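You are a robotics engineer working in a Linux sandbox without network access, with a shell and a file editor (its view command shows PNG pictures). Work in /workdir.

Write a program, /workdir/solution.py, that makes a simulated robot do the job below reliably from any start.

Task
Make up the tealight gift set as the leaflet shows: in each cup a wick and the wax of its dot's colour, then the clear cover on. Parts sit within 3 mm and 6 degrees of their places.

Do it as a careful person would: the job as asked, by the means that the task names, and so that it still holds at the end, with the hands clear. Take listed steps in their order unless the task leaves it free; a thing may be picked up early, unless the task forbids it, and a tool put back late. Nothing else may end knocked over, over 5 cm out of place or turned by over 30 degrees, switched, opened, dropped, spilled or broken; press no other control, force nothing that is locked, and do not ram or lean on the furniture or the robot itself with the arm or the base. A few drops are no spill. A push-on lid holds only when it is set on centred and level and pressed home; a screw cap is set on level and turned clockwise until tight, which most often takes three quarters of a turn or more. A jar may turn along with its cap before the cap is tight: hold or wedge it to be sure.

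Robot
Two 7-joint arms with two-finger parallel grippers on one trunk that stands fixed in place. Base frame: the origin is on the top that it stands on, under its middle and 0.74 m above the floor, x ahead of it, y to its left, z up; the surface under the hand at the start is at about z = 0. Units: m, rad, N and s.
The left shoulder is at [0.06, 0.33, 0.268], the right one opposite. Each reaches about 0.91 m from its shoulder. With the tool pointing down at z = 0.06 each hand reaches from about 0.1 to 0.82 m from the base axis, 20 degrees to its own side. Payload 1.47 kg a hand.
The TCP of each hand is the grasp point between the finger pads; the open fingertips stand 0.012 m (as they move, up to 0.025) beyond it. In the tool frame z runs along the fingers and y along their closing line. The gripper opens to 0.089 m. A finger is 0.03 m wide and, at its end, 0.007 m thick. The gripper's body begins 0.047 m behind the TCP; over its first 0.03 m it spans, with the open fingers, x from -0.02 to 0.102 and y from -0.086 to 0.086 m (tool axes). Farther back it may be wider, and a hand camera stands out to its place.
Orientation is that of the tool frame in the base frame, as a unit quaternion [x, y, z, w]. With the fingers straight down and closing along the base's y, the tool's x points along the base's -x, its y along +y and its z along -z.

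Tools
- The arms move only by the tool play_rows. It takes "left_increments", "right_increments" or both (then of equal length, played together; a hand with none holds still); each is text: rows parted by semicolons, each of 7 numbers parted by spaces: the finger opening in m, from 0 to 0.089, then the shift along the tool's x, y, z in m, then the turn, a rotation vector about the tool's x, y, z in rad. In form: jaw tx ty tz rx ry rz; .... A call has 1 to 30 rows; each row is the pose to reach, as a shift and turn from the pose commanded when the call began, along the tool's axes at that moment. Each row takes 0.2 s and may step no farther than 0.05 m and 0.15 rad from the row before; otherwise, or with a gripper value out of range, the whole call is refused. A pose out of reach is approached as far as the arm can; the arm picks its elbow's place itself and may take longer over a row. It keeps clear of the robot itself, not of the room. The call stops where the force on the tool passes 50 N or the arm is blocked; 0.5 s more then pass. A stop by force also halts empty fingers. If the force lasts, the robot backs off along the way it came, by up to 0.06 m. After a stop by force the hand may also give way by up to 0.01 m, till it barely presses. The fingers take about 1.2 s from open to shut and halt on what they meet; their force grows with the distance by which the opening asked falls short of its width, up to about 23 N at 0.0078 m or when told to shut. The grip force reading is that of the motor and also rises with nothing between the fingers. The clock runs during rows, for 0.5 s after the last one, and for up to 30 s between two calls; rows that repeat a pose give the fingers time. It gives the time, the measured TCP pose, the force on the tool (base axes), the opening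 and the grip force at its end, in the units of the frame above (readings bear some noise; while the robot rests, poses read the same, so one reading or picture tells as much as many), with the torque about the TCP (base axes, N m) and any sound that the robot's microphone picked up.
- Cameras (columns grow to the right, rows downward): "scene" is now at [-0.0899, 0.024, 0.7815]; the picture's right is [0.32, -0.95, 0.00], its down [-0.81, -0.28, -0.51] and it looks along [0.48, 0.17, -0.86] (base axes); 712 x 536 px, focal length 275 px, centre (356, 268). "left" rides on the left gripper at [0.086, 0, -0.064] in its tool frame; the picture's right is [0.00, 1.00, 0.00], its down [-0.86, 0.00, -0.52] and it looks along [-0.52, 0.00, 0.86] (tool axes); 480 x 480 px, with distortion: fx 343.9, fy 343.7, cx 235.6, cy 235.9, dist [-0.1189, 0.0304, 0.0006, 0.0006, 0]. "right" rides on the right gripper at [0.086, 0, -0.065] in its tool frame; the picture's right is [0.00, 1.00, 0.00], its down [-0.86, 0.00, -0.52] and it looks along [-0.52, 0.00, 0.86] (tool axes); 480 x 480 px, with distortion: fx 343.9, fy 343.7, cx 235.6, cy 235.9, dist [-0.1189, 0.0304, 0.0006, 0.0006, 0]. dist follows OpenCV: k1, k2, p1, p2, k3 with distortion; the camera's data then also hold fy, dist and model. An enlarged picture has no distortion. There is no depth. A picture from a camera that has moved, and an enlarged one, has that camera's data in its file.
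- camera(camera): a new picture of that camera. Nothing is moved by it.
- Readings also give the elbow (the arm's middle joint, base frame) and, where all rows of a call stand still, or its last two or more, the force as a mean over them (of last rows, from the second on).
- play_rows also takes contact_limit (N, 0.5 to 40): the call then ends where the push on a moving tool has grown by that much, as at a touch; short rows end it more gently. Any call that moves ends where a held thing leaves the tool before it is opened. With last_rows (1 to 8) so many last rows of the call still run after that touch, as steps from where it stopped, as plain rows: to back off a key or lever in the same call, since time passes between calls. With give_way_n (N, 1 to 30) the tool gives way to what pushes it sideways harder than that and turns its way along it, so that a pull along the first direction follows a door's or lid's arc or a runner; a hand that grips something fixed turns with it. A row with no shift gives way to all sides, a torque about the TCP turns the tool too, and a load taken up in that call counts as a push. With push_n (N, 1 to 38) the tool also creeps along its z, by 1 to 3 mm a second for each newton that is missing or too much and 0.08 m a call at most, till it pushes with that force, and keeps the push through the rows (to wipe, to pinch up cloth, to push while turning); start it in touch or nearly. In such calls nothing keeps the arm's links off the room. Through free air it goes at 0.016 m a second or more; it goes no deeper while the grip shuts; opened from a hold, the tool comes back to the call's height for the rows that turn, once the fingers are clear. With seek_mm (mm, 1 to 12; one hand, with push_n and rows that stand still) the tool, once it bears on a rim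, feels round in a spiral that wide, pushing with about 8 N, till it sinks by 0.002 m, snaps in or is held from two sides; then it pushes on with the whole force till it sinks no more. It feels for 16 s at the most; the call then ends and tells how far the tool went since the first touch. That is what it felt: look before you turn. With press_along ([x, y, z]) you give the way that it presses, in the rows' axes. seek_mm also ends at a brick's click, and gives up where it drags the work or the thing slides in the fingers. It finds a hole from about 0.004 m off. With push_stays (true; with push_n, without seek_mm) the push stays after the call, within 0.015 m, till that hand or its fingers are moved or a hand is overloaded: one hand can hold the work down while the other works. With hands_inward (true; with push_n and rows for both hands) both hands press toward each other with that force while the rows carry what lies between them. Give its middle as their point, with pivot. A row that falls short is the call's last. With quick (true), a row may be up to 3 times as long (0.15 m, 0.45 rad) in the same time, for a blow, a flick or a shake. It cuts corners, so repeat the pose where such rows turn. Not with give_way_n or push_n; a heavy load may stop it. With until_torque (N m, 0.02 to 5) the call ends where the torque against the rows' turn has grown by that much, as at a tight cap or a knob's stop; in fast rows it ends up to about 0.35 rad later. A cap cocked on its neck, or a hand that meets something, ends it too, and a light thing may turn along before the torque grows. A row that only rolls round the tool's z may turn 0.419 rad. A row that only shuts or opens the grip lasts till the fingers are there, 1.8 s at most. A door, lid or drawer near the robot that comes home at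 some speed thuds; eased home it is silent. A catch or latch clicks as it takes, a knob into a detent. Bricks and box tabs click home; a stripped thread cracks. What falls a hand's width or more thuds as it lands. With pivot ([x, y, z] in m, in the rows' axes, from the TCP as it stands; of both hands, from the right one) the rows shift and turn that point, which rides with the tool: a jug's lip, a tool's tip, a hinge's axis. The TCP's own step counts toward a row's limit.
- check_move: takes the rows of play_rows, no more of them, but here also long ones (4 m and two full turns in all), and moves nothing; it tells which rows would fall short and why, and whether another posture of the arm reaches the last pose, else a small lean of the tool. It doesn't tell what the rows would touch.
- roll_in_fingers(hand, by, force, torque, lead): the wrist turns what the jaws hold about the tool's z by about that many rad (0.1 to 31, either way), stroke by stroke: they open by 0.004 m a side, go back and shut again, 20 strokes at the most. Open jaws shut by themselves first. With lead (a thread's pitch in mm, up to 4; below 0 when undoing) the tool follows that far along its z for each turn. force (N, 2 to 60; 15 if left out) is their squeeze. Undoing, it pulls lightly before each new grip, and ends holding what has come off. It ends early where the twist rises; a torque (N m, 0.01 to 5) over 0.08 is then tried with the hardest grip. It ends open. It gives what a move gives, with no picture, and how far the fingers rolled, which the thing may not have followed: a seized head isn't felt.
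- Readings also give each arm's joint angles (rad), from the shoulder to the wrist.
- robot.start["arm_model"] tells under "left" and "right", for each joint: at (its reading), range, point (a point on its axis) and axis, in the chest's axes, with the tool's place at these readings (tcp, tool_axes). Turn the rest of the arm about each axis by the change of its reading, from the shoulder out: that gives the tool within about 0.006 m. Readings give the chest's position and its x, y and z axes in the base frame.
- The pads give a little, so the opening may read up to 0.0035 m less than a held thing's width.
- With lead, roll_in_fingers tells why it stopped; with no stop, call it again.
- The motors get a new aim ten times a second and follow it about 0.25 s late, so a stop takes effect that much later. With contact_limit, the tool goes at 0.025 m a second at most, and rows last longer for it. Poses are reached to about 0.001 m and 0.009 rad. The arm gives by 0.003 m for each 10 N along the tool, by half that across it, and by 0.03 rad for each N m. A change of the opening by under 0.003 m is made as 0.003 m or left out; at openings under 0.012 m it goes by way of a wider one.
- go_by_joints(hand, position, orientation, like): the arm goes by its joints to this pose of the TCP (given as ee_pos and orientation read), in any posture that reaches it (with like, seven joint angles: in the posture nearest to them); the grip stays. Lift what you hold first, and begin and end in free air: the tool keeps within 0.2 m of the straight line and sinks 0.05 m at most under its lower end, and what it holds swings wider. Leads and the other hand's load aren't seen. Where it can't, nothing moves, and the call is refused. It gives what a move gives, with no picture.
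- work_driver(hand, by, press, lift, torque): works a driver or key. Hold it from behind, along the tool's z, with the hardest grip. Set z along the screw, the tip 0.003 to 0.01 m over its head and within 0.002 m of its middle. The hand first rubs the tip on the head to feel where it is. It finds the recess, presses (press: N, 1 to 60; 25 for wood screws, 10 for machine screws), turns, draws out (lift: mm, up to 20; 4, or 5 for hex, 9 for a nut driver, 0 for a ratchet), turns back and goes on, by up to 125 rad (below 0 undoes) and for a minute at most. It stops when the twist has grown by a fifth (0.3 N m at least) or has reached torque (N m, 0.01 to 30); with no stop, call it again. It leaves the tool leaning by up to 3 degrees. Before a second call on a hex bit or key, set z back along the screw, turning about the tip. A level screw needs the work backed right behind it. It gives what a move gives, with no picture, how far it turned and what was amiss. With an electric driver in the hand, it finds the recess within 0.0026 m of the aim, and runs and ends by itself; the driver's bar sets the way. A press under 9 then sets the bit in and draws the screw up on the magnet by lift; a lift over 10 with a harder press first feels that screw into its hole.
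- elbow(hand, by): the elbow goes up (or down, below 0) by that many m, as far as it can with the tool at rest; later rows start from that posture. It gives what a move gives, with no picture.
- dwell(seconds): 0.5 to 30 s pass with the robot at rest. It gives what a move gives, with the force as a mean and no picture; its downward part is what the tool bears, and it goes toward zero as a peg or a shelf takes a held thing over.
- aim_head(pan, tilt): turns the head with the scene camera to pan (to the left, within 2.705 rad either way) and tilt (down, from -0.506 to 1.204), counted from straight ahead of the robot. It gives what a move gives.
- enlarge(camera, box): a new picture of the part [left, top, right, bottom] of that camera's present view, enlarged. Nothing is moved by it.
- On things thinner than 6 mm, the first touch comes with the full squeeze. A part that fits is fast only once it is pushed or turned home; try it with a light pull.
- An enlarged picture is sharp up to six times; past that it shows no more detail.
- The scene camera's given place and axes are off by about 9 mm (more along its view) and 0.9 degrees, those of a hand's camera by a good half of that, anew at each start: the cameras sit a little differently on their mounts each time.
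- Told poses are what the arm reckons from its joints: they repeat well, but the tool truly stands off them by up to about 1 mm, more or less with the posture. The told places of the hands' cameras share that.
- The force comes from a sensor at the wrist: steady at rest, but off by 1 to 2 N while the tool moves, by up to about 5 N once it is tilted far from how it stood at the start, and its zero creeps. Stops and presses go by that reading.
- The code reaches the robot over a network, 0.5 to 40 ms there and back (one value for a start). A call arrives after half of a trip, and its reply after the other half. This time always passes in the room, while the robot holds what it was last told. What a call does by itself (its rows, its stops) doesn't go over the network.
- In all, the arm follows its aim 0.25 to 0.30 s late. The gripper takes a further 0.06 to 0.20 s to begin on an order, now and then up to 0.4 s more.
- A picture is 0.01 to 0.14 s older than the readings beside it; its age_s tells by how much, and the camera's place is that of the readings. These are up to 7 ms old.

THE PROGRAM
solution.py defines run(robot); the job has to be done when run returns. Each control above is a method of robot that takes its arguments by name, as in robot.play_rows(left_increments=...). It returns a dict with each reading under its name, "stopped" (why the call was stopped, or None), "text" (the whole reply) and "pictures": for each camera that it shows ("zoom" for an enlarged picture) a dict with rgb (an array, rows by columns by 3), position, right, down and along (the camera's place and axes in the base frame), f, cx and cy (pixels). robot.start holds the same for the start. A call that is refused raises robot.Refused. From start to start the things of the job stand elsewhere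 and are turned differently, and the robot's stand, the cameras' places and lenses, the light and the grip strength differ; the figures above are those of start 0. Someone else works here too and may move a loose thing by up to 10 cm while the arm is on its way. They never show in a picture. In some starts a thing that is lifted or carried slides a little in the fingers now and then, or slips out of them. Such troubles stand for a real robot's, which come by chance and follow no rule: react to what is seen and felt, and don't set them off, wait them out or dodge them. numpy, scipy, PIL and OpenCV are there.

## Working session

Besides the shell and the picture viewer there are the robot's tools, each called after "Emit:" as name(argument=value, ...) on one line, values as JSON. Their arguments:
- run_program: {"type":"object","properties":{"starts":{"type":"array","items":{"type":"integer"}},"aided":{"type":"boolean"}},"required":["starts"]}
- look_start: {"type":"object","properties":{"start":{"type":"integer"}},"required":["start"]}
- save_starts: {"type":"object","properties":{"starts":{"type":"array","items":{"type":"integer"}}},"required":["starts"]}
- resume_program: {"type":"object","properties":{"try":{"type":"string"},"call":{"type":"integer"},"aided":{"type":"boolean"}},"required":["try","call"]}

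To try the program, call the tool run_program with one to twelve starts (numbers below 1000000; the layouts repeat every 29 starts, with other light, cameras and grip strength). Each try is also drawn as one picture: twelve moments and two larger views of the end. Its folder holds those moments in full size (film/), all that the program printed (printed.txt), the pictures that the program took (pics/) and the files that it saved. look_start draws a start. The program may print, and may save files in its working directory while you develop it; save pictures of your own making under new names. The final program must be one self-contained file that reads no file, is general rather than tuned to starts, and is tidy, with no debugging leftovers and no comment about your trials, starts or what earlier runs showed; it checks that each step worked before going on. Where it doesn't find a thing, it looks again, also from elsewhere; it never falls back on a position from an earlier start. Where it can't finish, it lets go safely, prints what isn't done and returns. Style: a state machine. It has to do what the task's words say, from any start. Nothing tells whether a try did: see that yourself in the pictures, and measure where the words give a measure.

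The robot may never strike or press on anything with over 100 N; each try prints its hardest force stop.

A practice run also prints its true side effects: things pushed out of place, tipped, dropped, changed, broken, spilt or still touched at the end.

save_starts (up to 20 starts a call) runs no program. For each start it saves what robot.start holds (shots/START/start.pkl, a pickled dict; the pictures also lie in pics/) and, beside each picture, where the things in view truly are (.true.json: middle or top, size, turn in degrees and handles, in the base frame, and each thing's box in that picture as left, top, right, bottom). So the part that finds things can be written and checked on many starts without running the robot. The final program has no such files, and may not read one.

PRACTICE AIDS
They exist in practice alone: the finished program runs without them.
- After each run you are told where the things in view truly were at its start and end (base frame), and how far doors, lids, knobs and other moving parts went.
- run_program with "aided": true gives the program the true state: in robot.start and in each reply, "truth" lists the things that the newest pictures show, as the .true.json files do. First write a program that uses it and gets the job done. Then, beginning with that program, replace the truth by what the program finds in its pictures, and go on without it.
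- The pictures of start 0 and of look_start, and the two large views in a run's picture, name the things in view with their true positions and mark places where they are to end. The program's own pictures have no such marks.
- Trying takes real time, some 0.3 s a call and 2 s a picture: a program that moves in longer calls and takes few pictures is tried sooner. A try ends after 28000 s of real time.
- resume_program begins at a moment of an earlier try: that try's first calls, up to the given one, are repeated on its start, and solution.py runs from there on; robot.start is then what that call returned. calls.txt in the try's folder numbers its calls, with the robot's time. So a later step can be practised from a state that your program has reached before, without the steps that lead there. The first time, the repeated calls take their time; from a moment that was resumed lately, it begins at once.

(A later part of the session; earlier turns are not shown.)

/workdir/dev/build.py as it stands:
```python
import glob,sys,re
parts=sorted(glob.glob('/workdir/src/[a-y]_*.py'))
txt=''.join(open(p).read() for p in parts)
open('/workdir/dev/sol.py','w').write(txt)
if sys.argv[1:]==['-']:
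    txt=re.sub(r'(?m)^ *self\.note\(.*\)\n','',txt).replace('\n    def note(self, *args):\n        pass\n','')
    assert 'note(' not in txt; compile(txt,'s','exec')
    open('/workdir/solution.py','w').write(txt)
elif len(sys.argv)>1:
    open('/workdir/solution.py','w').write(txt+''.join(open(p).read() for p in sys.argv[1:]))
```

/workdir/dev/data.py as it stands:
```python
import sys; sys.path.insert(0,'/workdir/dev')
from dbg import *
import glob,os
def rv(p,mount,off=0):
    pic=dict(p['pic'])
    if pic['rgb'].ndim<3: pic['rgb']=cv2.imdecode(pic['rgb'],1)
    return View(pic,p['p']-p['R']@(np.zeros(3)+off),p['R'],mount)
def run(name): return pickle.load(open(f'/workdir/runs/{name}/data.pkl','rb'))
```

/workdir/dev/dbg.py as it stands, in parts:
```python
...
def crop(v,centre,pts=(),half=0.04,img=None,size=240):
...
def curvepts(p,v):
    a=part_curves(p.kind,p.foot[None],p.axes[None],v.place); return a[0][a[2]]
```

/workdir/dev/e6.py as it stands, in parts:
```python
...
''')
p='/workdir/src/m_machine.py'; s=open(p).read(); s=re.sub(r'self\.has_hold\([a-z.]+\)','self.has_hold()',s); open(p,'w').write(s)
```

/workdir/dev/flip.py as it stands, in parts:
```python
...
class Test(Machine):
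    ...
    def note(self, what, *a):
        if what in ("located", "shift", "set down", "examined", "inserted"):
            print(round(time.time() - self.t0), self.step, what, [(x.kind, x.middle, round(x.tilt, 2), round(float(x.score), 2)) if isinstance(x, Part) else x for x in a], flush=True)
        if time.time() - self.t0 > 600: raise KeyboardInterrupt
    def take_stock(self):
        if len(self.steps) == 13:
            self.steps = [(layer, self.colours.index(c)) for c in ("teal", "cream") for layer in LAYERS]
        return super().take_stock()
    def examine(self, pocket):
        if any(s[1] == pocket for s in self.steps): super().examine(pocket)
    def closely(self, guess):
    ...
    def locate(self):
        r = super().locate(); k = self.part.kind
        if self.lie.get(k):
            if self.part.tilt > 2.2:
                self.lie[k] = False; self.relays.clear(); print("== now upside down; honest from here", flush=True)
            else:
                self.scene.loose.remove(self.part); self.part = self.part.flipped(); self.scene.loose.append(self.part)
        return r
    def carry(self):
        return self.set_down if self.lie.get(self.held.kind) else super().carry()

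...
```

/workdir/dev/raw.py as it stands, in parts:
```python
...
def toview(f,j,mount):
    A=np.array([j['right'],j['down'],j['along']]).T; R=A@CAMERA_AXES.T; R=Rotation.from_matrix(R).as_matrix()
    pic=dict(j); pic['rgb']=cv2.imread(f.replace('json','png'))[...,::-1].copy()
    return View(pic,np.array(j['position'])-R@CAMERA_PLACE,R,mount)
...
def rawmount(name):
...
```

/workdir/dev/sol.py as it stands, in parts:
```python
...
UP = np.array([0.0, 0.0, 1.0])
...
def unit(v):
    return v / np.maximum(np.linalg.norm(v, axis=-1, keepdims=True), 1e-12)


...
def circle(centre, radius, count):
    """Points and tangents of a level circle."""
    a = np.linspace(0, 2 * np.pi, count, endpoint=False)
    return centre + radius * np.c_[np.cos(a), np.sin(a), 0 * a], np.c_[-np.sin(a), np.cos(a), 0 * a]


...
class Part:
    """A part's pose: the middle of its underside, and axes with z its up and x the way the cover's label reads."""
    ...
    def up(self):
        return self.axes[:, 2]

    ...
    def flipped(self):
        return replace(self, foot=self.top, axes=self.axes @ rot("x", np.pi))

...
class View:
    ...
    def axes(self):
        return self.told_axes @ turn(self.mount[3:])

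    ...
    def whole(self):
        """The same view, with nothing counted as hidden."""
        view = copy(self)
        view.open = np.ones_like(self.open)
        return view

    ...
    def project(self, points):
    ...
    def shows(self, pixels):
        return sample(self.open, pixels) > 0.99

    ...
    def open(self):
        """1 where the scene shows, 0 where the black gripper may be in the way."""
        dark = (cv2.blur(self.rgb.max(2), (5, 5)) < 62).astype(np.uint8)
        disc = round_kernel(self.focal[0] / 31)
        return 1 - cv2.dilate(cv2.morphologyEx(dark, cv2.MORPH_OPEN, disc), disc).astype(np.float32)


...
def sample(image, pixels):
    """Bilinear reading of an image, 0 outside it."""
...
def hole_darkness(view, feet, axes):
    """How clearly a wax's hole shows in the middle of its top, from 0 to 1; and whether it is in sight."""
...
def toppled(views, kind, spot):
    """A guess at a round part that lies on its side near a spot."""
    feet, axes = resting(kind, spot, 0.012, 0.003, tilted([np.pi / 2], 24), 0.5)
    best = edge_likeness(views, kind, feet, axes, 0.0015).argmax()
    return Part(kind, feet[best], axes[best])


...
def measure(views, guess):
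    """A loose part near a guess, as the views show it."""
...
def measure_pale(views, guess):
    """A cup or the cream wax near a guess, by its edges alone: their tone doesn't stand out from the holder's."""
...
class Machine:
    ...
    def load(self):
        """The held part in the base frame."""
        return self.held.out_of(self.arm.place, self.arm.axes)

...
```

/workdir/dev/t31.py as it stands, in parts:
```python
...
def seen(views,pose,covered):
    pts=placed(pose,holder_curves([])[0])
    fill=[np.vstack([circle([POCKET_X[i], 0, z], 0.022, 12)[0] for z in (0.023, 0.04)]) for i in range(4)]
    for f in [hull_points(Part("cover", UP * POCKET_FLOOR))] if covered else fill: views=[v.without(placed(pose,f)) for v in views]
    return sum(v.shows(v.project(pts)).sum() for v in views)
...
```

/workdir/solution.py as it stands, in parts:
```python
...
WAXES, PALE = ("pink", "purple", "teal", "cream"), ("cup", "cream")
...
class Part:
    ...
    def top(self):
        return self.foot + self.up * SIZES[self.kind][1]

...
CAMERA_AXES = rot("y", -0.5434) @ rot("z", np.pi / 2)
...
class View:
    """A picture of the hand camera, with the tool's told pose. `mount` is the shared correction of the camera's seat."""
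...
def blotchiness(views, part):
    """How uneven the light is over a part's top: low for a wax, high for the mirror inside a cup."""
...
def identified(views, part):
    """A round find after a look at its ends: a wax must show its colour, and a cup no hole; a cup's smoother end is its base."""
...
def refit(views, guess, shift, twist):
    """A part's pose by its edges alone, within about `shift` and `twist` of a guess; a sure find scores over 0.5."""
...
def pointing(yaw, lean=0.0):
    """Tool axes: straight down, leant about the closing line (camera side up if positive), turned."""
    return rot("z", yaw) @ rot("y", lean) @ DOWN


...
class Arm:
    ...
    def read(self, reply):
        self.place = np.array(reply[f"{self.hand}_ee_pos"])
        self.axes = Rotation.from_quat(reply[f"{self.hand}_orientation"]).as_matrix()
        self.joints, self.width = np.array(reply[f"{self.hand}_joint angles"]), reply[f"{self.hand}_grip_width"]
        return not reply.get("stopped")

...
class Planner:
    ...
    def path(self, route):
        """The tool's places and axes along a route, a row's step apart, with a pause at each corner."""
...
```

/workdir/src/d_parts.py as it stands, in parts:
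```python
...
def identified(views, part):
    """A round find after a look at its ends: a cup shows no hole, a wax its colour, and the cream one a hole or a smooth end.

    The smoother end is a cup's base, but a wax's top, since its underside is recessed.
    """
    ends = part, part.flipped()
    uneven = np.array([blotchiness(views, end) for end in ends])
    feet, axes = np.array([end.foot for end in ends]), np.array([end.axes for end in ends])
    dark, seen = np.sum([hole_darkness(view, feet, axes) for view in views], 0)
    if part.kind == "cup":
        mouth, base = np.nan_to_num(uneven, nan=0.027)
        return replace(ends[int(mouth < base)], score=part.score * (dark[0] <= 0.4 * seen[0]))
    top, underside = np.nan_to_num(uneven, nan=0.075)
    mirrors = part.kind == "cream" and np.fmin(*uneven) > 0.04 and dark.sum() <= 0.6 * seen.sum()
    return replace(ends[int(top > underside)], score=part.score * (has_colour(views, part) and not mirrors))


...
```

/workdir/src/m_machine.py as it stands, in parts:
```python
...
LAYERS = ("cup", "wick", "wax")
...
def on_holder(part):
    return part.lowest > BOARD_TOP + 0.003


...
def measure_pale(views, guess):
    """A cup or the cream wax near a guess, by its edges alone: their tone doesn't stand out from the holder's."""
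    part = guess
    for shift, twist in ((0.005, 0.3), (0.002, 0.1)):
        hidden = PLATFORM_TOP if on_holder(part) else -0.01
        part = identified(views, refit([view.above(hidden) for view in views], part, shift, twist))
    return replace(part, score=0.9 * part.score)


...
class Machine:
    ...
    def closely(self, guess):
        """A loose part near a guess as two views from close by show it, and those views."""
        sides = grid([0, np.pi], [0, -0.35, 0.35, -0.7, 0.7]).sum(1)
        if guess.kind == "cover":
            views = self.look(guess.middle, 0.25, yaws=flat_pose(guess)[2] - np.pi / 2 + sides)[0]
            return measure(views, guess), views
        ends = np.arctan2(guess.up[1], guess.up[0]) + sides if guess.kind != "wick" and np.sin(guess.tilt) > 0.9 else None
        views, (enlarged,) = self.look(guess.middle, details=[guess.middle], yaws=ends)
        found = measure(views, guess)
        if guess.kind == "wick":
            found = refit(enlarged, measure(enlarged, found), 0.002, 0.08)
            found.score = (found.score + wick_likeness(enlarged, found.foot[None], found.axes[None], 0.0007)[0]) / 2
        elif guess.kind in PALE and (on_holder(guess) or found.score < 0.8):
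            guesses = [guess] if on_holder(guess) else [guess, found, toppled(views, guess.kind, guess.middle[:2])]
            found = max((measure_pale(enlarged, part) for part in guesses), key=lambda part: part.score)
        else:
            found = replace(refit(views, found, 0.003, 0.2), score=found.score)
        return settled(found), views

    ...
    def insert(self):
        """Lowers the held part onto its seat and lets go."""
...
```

View /workdir/dev/m.png

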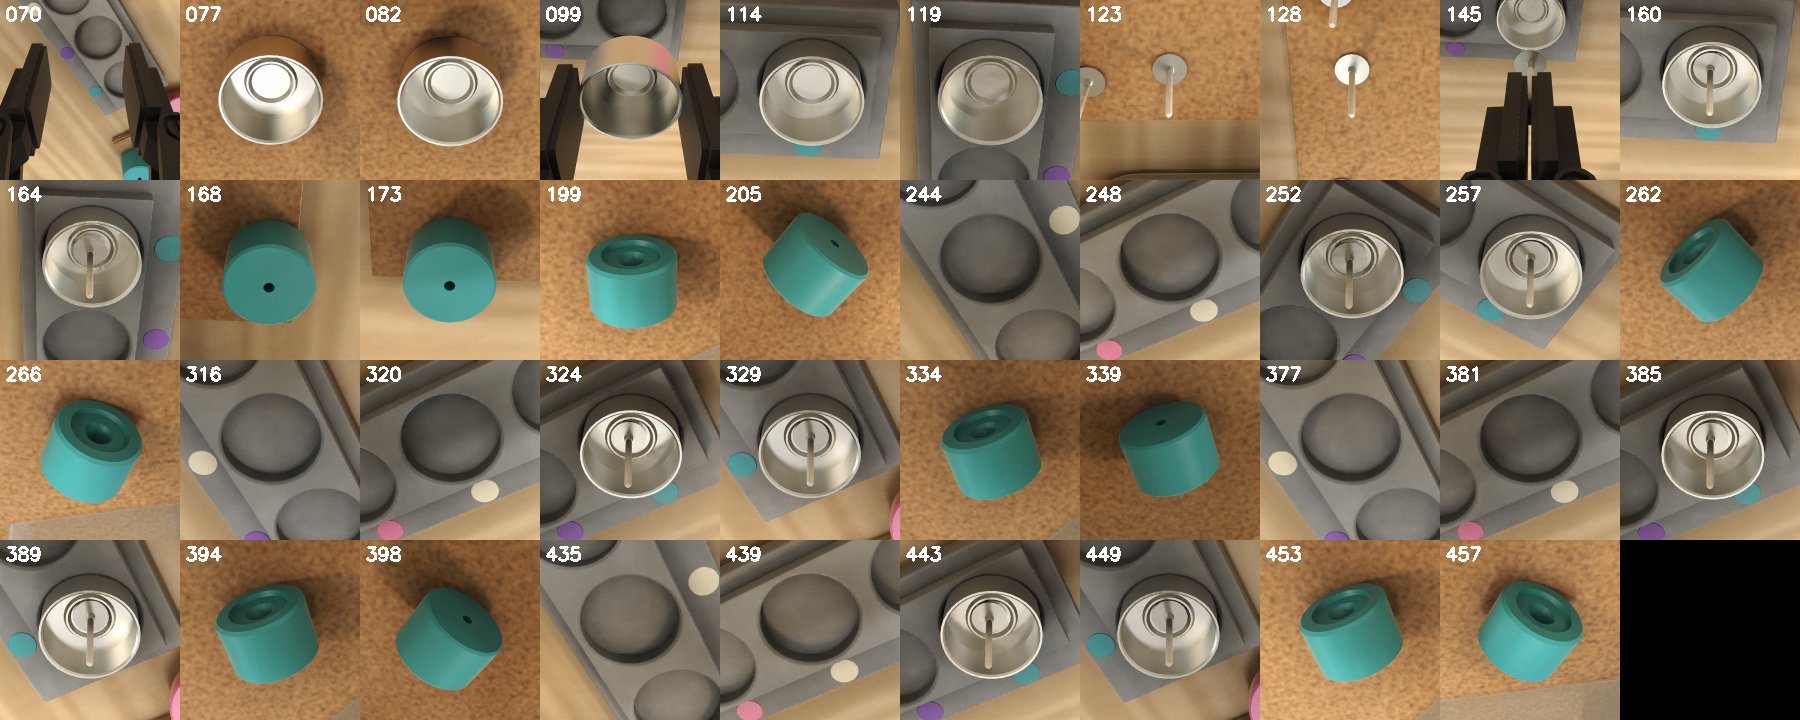

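```bash
cd /workdir/dev; cat > t369.py <<'E'
from raw import *
name='041_start357'; mount=rawmount(name)[0]
def V(n,k): 
    f=f'/workdir/runs/{name}/pics/{n:03d}_{k}.json'; return toview(f,json.load(open(f)),mount)
spot=np.array([0.356,-0.124]); ims=[]
for a,b in ((199,205),(262,266),(334,339),(394,398),(453,457)):
    t=time.time()
    views=[V(a-1,'left'),V(b-1,'left')]; en=[V(a,'zoom'),V(b,'zoom')]
    found=measure(views,Part('teal',np.r_[spot,0.009])); top=toppled(views,'teal',spot)
    print(a,'found',found.middle,found.up,round(found.score,2))
    for g in (found,top):
        p=measure_pale(en,g); print('   pale',p.middle,p.up,round(p.score,2))
        if g is top:
          for e in (p,p.flipped()):
            for v in en:
                rings=np.array([circle(UP*0.024,r,24)[0] for r in np.arange(0.005,0.0151,0.002)]); px=v.project(rings@e.axes.T+e.foot); c=unit(v.place-e.top)@e.up
                if c>0: print('      end',e.up.round(1),'cos %.2f'%c,'shown %.2f'%v.shows(px).mean(),'blot %.3f'%np.abs(np.diff(sample(v.light,px),2,axis=0)).mean(), 'dark',hole_darkness(v.whole(),e.foot[None],e.axes[None])[0])
          for v in en: ims.append(crop(v,p.middle,[(curvepts(p,v),(255,0,0))],0.035))
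    print('  t',round(time.time()-t,1))
while len(ims)%6: ims.append(0*ims[0])
cv2.imwrite('m.png',np.vstack([np.hstack(ims[i:i+6]) for i in range(0,len(ims),6)])[...,::-1])
E
timeout 100 python3 t369.py; sed -n '/def viewpoint/,/def beside/p' sol.py
```

```text
199 found [ 0.3556 -0.1222  0.027 ] [0.4847 0.8747 0.0002] 0.58
   pale [ 0.3555 -0.1223  0.0279] [-0.4778 -0.8784 -0.0017] 0.79
   pale [ 0.3555 -0.1223  0.0279] [-0.4778 -0.8785 -0.0014] 0.79
      end [-0.5 -0.9 -0. ] cos 0.33 shown 1.00 blot 0.026 dark [1.]
      end [0.5 0.9 0. ] cos 0.47 shown 1.00 blot 0.267 dark [0.]
  t 4.4
262 found [ 0.3554 -0.1229  0.027 ] [-0.4729 -0.8811  0.0025] 0.59
   pale [ 0.3557 -0.1227  0.0271] [-0.4752 -0.8796 -0.0207] 0.76
   pale [ 0.3557 -0.1227  0.0271] [-0.4744 -0.88   -0.0209] 0.76
      end [0.5 0.9 0. ] cos 0.34 shown 1.00 blot 0.250 dark [0.]
      end [0.5 0.9 0. ] cos 0.64 shown 1.00 blot 0.321 dark [0.]
  t 4.2
334 found [ 0.3565 -0.1225  0.0272] [0.2446 0.3153 0.9169] 0.54
   pale [ 0.3559 -0.1223  0.0279] [0.133  0.3542 0.9256] 0.59
   pale [ 0.3559 -0.1221  0.0281] [-0.4831 -0.8754 -0.0147] 0.75
      end [-0.5 -0.9 -0. ] cos 0.41 shown 0.56 blot 0.042 dark [1.]
      end [0.5 0.9 0. ] cos 0.45 shown 1.00 blot 0.258 dark [0.]
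  t 4.4
394 found [ 0.356  -0.1223  0.0269] [0.3052 0.2203 0.9264] 0.56
   pale [ 0.3558 -0.1219  0.0271] [0.317  0.1882 0.9295] 0.47
   pale [ 0.3556 -0.1225  0.0276] [-0.4788 -0.8779 -0.0008] 0.78
      end [-0.5 -0.9 -0. ] cos 0.49 shown 1.00 blot 0.030 dark [1.]
      end [0.5 0.9 0. ] cos 0.44 shown 1.00 blot 0.275 dark [0.]
  t 3.9
453 found [ 0.3556 -0.1223  0.0271] [ 0.4598  0.888  -0.0076] 0.58
   pale [ 0.3559 -0.1224  0.0274] [-0.4709 -0.8819 -0.021 ] 0.77
   pale [ 0.3559 -0.1225  0.0274] [-0.4709 -0.8819 -0.0209] 0.77
      end [0.5 0.9 0. ] cos 0.44 shown 1.00 blot 0.247 dark [0.]
      end [0.5 0.9 0. ] cos 0.54 shown 1.00 blot 0.336 dark [0.]
  t 3.8
    def viewpoint(self, point, spheres, earlier=(), distance=0.2, yaws=None, leans=(0.0, 0.3, -0.25)):
        """A pose from which the camera sees a point, and from another side than the earlier views did."""
        yaws = np.linspace(0, 2 * np.pi, 12, endpoint=False) if yaws is None else yaws
        yaw, lean, back, aside, ahead = grid(yaws, leans, [0, 0.04, 0.09], [0, -0.05, 0.05], [0, 0.04]).T
        axes = pointing(yaw, lean)
        sights = np.einsum("nij,nj->ni", axes, np.outer(distance + back, CAMERA_AXES[:, 2]) + np.c_[ahead, aside, 0 * back])
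        places = point - sights - axes @ CAMERA_PLACE
        costs = 6 * back + 4 * np.abs(aside) + 4 * ahead + 0.6 * np.abs(lean - leans[0]) + 0.02 * ((axes - self.arm.axes) ** 2).sum((1, 2))
        costs += 2 * self.scene.crowding(spheres, places, axes, 0.015)
        line = point - unit(sights)[:, None] * np.linspace(0.04, 0.16, 9)[:, None]
        costs += 3 * (np.min([solid(line) for solid in self.scene.obstacles + [columns]], 0).min(1) < 0.008)
        for view in earlier:
            costs += 3 * np.maximum(1 - np.arccos(np.clip(unit(sights) @ unit(point - view.place), -1, 1)) / 0.8, 0) ** 2
        return self.easiest(places, axes, costs)

    def beside(self, pose, shift):
```

View /workdir/dev/m.png

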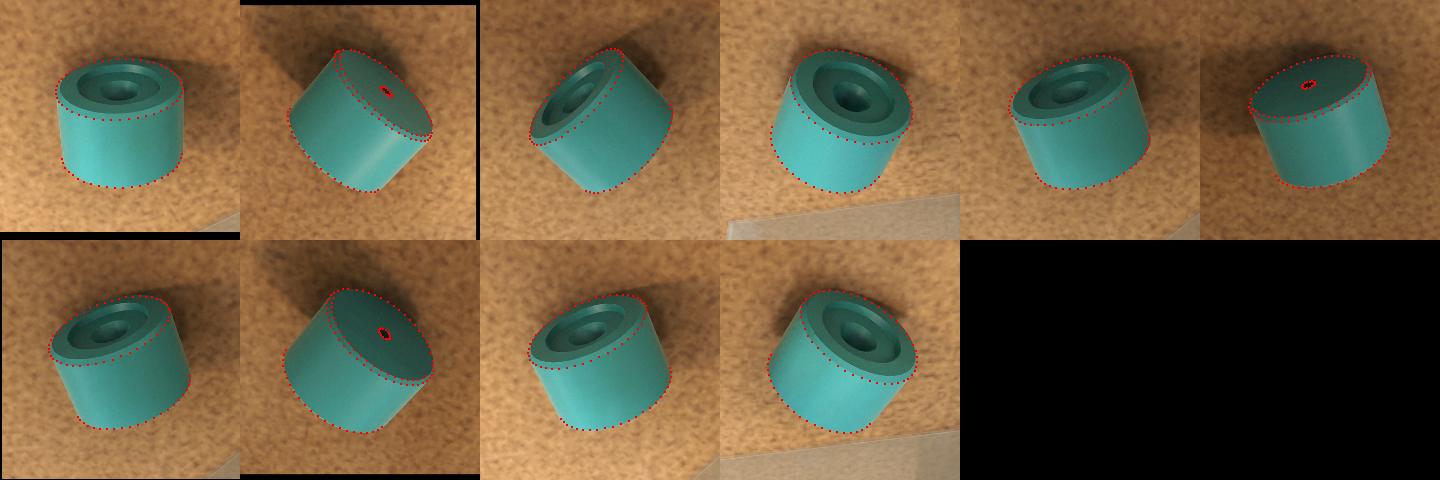

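```bash
cd /workdir; python3 - <<'E'
def sub(f,a,b):
    s=open(f).read(); assert s.count(a)==1,(f,a); open(f,'w').write(s.replace(a,b))
f='src/m_machine.py'
sub(f,'''        elif guess.kind in PALE and (on_holder(guess) or found.score < 0.8):''','''        elif guess.kind in PALE if on_holder(guess) else found.score < 0.8:''')
sub(f,'''"""A cup or the cream wax near a guess, by its edges alone: their tone doesn't stand out from the holder's."""''',
      '''"""A cup or wax near a guess, by its edges alone: for one that lies on its side, or is too pale to stand out from the holder."""''')
s=open(f).read().replace('measure_pale','measure_edges'); open(f,'w').write(s)
sub('src/d_parts.py','''    mirrors = part.kind == "cream" and np.fmin(*uneven) > 0.04 and dark.sum() <= 0.6 * seen.sum()
''','''    mirrors = part.kind == "cream" and abs(part.up[2]) > 0.4 and np.fmin(*uneven) > 0.04 and dark.sum() <= 0.6 * seen.sum()
''')
sub('src/d_parts.py','''a cup shows no hole, a wax its colour, and the cream one a hole or a smooth end.''','''a cup shows no hole, a wax its colour, and a standing cream one a hole or a smooth top.''')
t=open('dev/flip.py').read()
t=t.replace('''[(layer, self.colours.index(c)) for c in ("teal", "cream") for layer in LAYERS]''','''[("wax", self.colours.index(c)) for c in ("cream", "teal")]''')
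t=t.replace('> 600: raise','> 390 or sum(self.setbacks.values()) > 1: raise')
t=t.replace('''        if any(s[1] == pocket for s in self.steps): super().examine(pocket)''','''        pass''')
t=t.replace('''        return r
''','''        elif self.part.tilt < 0.6:
            print("== upright again", flush=True); self.steps.remove(self.step); return self.choose
        return r
''')
t=t.replace('''return self.set_down if self.lie.get(self.held.kind) else super().carry()''','return self.set_down')
open('dev/flip.py','w').write(t)
E
grep -n measure_pale src/*.py; cd dev; python3 build.py /workdir/dev/flip.py; python3 -m py_compile ../solution.py && echo ok
```

```text
ok
```

Emit:
resume_program(try="039_start357", call=1)

```text
start 357: the program ran to its end; ended at 237 s after 158 calls; force stops 0; side effects: none; picture: runs/042_start357/film.png
truly, at the start (base frame, m): tealight holder middle [0.297, 0.11, 0.012], turned -93.0 degrees; deep metal cup middle [0.385, 0.208, 0.01], turned -96.0 degrees; pressed wax blank middle [0.322, -0.035, 0.017], turned -50.0 degrees; deep metal cup middle [0.263, 0.262, 0.019], turned 68.0 degrees; pressed wax blank middle [0.26, -0.203, 0.021], turned 87.0 degrees; deep metal cup middle [0.434, 0.364, 0.019], turned -179.0 degrees; waxed wick middle [0.391, 0.427, 0.028], turned -29.0 degrees; pressed wax blank middle [0.431, -0.042, 0.018], turned -87.0 degrees; deep metal cup middle [0.391, 0.299, 0.019], turned 155.0 degrees; waxed wick middle [0.427, 0.433, 0.028], turned 91.0 degrees; pressed wax blank middle [0.244, -0.076, 0.021], turned 105.0 degrees; clear cover middle [0.406, -0.21, 0.032], turned 2.0 degrees; wax board middle [0.337, -0.167, 0.005], turned -93.0 degrees; gift set leaflet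 middle [0.594, 0.114, 0.133], turned -97.0 degrees; folded teal t-shirt middle [0.379, -0.479, 0.029], turned -89.0 degrees; folded teal t-shirt middle [0.396, -0.474, 0.009], turned -91.0 degrees
truly, at the end (base frame, m): tealight holder middle [0.297, 0.11, 0.012], turned -93.0 degrees; deep metal cup middle [0.385, 0.208, 0.01], turned -96.0 degrees; pressed wax blank middle [0.322, -0.035, 0.017], turned -50.0 degrees; deep metal cup middle [0.263, 0.262, 0.019], turned 68.0 degrees; pressed wax blank middle [0.26, -0.203, 0.021], turned 87.0 degrees; deep metal cup middle [0.434, 0.364, 0.019], turned -179.0 degrees; pressed wax blank middle [0.431, -0.041, 0.018], turned -87.0 degrees; deep metal cup middle [0.391, 0.299, 0.019], turned 155.0 degrees; pressed wax blank middle [0.244, -0.076, 0.021], turned 105.0 degrees; clear cover middle [0.4, -0.228, 0.032], turned -9.0 degrees; teal t-shirt middle [0.323, 0.634, 0.05], its own corners (two of the hem, then the upper outer ends) [[0.422, 0.591, 0.006], [0.39, 0.61, 0.005], [0.42, 0.674, 0.035], [0.42, 0.659, 0.008]], the middle of its top edge [0.264, 0.656, 0.082], 12% lying open; washing basket middle [0.32, 0.64, 0.043], turned -90.0 degrees; cup board middle [0.325, 0.345, 0.005], turned -90.0 degrees
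   ends cream 0.0 [0.011, nan]
88 ('wax', 1) located [('cream', array([ 0.26 , -0.203,  0.021]), np.float64(0.0), 1.05)]
101 ('wax', 1) shift [array([-0., -0.,  0.]), np.float64(0.8125473008476627)]
the wax at the cream dot: the fingers met something
   ends cream 0.0 [0.01, nan]
156 ('wax', 1) located [('cream', array([ 0.26 , -0.203,  0.021]), np.float64(0.0), 0.95)]
the wax at the cream dot: the move was cut short
CAP
```

```bash
cd /workdir; cp dev/clean_v3.py solution.py; R=$(ls -d runs/04*_start357 | tail -1); echo $R; sed 's/np.float64//g; s/array//g' $R/printed.txt | cut -c1-190 | head -70; cd dev; python3 - $R <<'E'
import glob,re,cv2,sys,numpy as np
F=sorted(glob.glob(f'/workdir/{sys.argv[1]}/pics/*_zoom.png'),key=lambda f:int(re.findall(r'(\d+)_zoom',f)[0]))
out=[]
for f in F[1:41]:
    im=cv2.resize(cv2.imread(f),(170,170),interpolation=cv2.INTER_AREA); cv2.putText(im,re.findall(r'(\d+)_zoom',f)[0],(5,20),0,0.6,(255,255,255),2); out.append(im)
while len(out)%10: out.append(0*out[0])
cv2.imwrite('m.png',np.vstack([np.hstack(out[i:i+10]) for i in range(0,len(out),10)]))
E
```

```text
runs/042_start357
   ends cream 0.0 [0.011, nan]
88 ('wax', 1) located [('cream', ([ 0.26 , -0.203,  0.021]), (0.0), 1.05)]
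101 ('wax', 1) shift [([-0., -0.,  0.]), (0.8125473008476627)]
the wax at the cream dot: the fingers met something
   ends cream 0.0 [0.01, nan]
156 ('wax', 1) located [('cream', ([ 0.26 , -0.203,  0.021]), (0.0), 0.95)]
the wax at the cream dot: the move was cut short
CAP
```

View /workdir/dev/m.png

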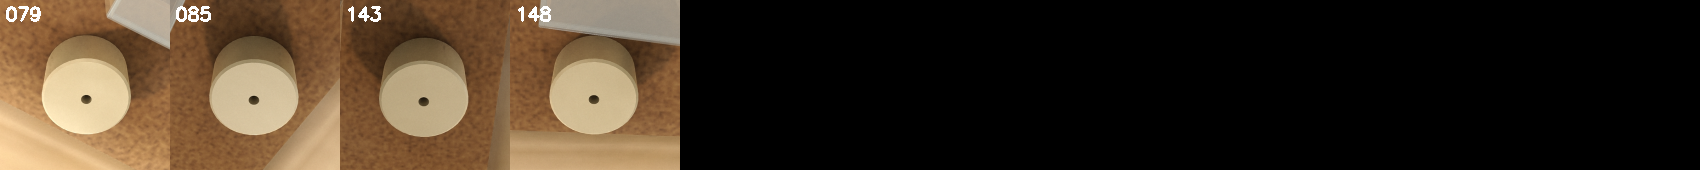

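```bash
cd /workdir; python3 - <<'E'
t=open('dev/flip.py').read()
t=t.replace('''for c in ("cream", "teal")]''','''for c in ("teal", "cream", "pink", "purple")] + [("cover", None)]''')
t=t.replace('''self.steps.remove(self.step); return self.choose''','''self.steps.append(self.steps.pop(0))
            if k == "cream": raise KeyboardInterrupt
            return self.choose''')
t=t.replace('> 390 or','> 380 or')
open('dev/flip.py','w').write(t)
E
cd dev; python3 build.py /workdir/dev/flip.py; python3 -m py_compile ../solution.py && echo ok
```

```text
ok
```

Emit:
resume_program(try="039_start357", call=1)

```text
start 357: the program ran to its end; ended at 452 s after 256 calls; force stops 0; side effects: none; picture: runs/043_start357/film.png
truly, at the start (base frame, m): tealight holder middle [0.297, 0.11, 0.012], turned -93.0 degrees; deep metal cup middle [0.385, 0.208, 0.01], turned -96.0 degrees; pressed wax blank middle [0.322, -0.035, 0.017], turned -50.0 degrees; deep metal cup middle [0.263, 0.262, 0.019], turned 68.0 degrees; pressed wax blank middle [0.26, -0.203, 0.021], turned 87.0 degrees; deep metal cup middle [0.434, 0.364, 0.019], turned -179.0 degrees; waxed wick middle [0.391, 0.427, 0.028], turned -29.0 degrees; pressed wax blank middle [0.431, -0.042, 0.018], turned -87.0 degrees; deep metal cup middle [0.391, 0.299, 0.019], turned 155.0 degrees; waxed wick middle [0.427, 0.433, 0.028], turned 91.0 degrees; pressed wax blank middle [0.244, -0.076, 0.021], turned 105.0 degrees; clear cover middle [0.406, -0.21, 0.032], turned 2.0 degrees; wax board middle [0.337, -0.167, 0.005], turned -93.0 degrees; gift set leaflet middle [0.594, 0.114, 0.133], turned -97.0 degrees; folded teal t-shirt middle [0.379, -0.479, 0.029], turned -89.0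 degrees; folded teal t-shirt middle [0.396, -0.474, 0.009], turned -91.0 degrees
truly, at the end (base frame, m): tealight holder middle [0.297, 0.11, 0.012], turned -93.0 degrees; deep metal cup middle [0.385, 0.208, 0.01], turned -96.0 degrees; pressed wax blank middle [0.322, -0.035, 0.017], turned -50.0 degrees; deep metal cup middle [0.264, 0.262, 0.019], turned 68.0 degrees; pressed wax blank middle [0.26, -0.203, 0.021], turned 87.0 degrees; deep metal cup middle [0.434, 0.364, 0.019], turned -179.0 degrees; pressed wax blank middle [0.431, -0.042, 0.018], turned -87.0 degrees; deep metal cup middle [0.388, 0.298, 0.019], turned 153.0 degrees; pressed wax blank middle [0.344, 0.315, 0.027], turned 121.0 degrees; clear cover middle [0.406, -0.21, 0.032], turned 2.0 degrees; wax board middle [0.337, -0.167, 0.005], turned -93.0 degrees; folded teal t-shirt middle [0.379, -0.479, 0.029], turned -89.0 degrees; folded teal t-shirt middle [0.396, -0.474, 0.009], turned -91.0 degrees; gift set leaflet middle [0.594, 0.114, 0.133], turned -97.0 degrees
   ends teal 0.0 [0.016, nan]
103 ('wax', 3) located [('teal', array([ 0.244, -0.075,  0.021]), np.float64(0.0), 0.98)]
114 ('wax', 3) shift [array([ 0., -0.,  0.]), np.float64(0.856467426792338)]
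120 ('wax', 3) set down [array([0.356, 0.337, 0.043]), array([-0.31 , -0.537, -0.784]), np.float64(5.341537315520649), ('teal', array([0.345, 0.318, 0.027]), np.float64(1.57), 0.98)]
   ends teal 1.58 [0.034, nan]
143 ('wax', 3) located [('teal', array([0.345, 0.318, 0.027]), np.float64(1.58), 0.99)]
152 ('wax', 3) shift [array([-0.   , -0.001,  0.   ]), np.float64(0.7820893809805315)]
159 ('wax', 3) set down [array([0.345, 0.323, 0.053]), array([-0.   , -0.36 , -0.933]), np.float64(0.45684995859608), ('teal', array([0.345, 0.318, 0.025]), np.float64(0.23), 0.99)]
   ends teal 3.13 [nan, nan]
185 ('wax', 3) located [('teal', array([0.345, 0.321, 0.021]), np.float64(3.13), 0.84)]
== now upside down; honest from here
197 ('wax', 3) shift [array([-0.002,  0.002,  0.   ]), np.float64(0.7436853740866807)]
203 ('wax', 3) set down [array([0.324, 0.305, 0.036]), array([ 0.781,  0.451, -0.433]), np.float64(6.179231911838237), ('teal', array([0.345, 0.318, 0.027]), np.float64(1.57), 0.84)]
   ends teal 1.57 [nan, nan]
235 ('wax', 3) located [('teal', array([0.344, 0.315, 0.027]), np.float64(1.57), 0.82)]
247 ('wax', 3) shift [array([0., 0., 0.]), np.float64(0.7366219128168356)]
the wax at the teal dot: the fingers met something
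   ends teal 1.58 [nan, nan]
340 ('wax', 3) located [('teal', array([0.344, 0.315, 0.027]), np.float64(1.58), 0.78)]
350 ('wax', 3) shift [array([0.001, 0.001, 0.   ]), np.float64(0.8097861467509387)]
the wax at the teal dot: the fingers met something
CAP
```

```bash
cd /workdir; cp dev/clean_v3.py solution.py; R=$(ls -d runs/04*_start357 | tail -1); echo $R; sed 's/np.float64//g; s/array//g' $R/printed.txt | cut -c1-190 | head -70; cd dev; python3 - $R <<'E'
import glob,re,cv2,sys,numpy as np
F=sorted(glob.glob(f'/workdir/{sys.argv[1]}/pics/*_zoom.png'),key=lambda f:int(re.findall(r'(\d+)_zoom',f)[0]))
out=[]
for f in F[1:41]:
    im=cv2.resize(cv2.imread(f),(170,170),interpolation=cv2.INTER_AREA); cv2.putText(im,re.findall(r'(\d+)_zoom',f)[0],(5,20),0,0.6,(255,255,255),2); out.append(im)
while len(out)%10: out.append(0*out[0])
cv2.imwrite('m.png',np.vstack([np.hstack(out[i:i+10]) for i in range(0,len(out),10)]))
E
```

```text
runs/043_start357
   ends teal 0.0 [0.016, nan]
103 ('wax', 3) located [('teal', ([ 0.244, -0.075,  0.021]), (0.0), 0.98)]
114 ('wax', 3) shift [([ 0., -0.,  0.]), (0.856467426792338)]
120 ('wax', 3) set down [([0.356, 0.337, 0.043]), ([-0.31 , -0.537, -0.784]), (5.341537315520649), ('teal', ([0.345, 0.318, 0.027]), (1.57), 0.98)]
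   ends teal 1.58 [0.034, nan]
143 ('wax', 3) located [('teal', ([0.345, 0.318, 0.027]), (1.58), 0.99)]
152 ('wax', 3) shift [([-0.   , -0.001,  0.   ]), (0.7820893809805315)]
159 ('wax', 3) set down [([0.345, 0.323, 0.053]), ([-0.   , -0.36 , -0.933]), (0.45684995859608), ('teal', ([0.345, 0.318, 0.025]), (0.23), 0.99)]
   ends teal 3.13 [nan, nan]
185 ('wax', 3) located [('teal', ([0.345, 0.321, 0.021]), (3.13), 0.84)]
== now upside down; honest from here
197 ('wax', 3) shift [([-0.002,  0.002,  0.   ]), (0.7436853740866807)]
203 ('wax', 3) set down [([0.324, 0.305, 0.036]), ([ 0.781,  0.451, -0.433]), (6.179231911838237), ('teal', ([0.345, 0.318, 0.027]), (1.57), 0.84)]
   ends teal 1.57 [nan, nan]
235 ('wax', 3) located [('teal', ([0.344, 0.315, 0.027]), (1.57), 0.82)]
247 ('wax', 3) shift [([0., 0., 0.]), (0.7366219128168356)]
the wax at the teal dot: the fingers met something
   ends teal 1.58 [nan, nan]
340 ('wax', 3) located [('teal', ([0.344, 0.315, 0.027]), (1.58), 0.78)]
350 ('wax', 3) shift [([0.001, 0.001, 0.   ]), (0.8097861467509387)]
the wax at the teal dot: the fingers met something
CAP
```

View /workdir/dev/m.png

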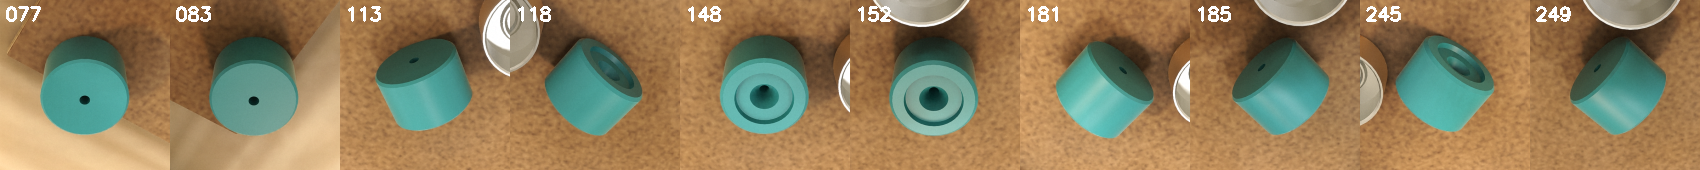

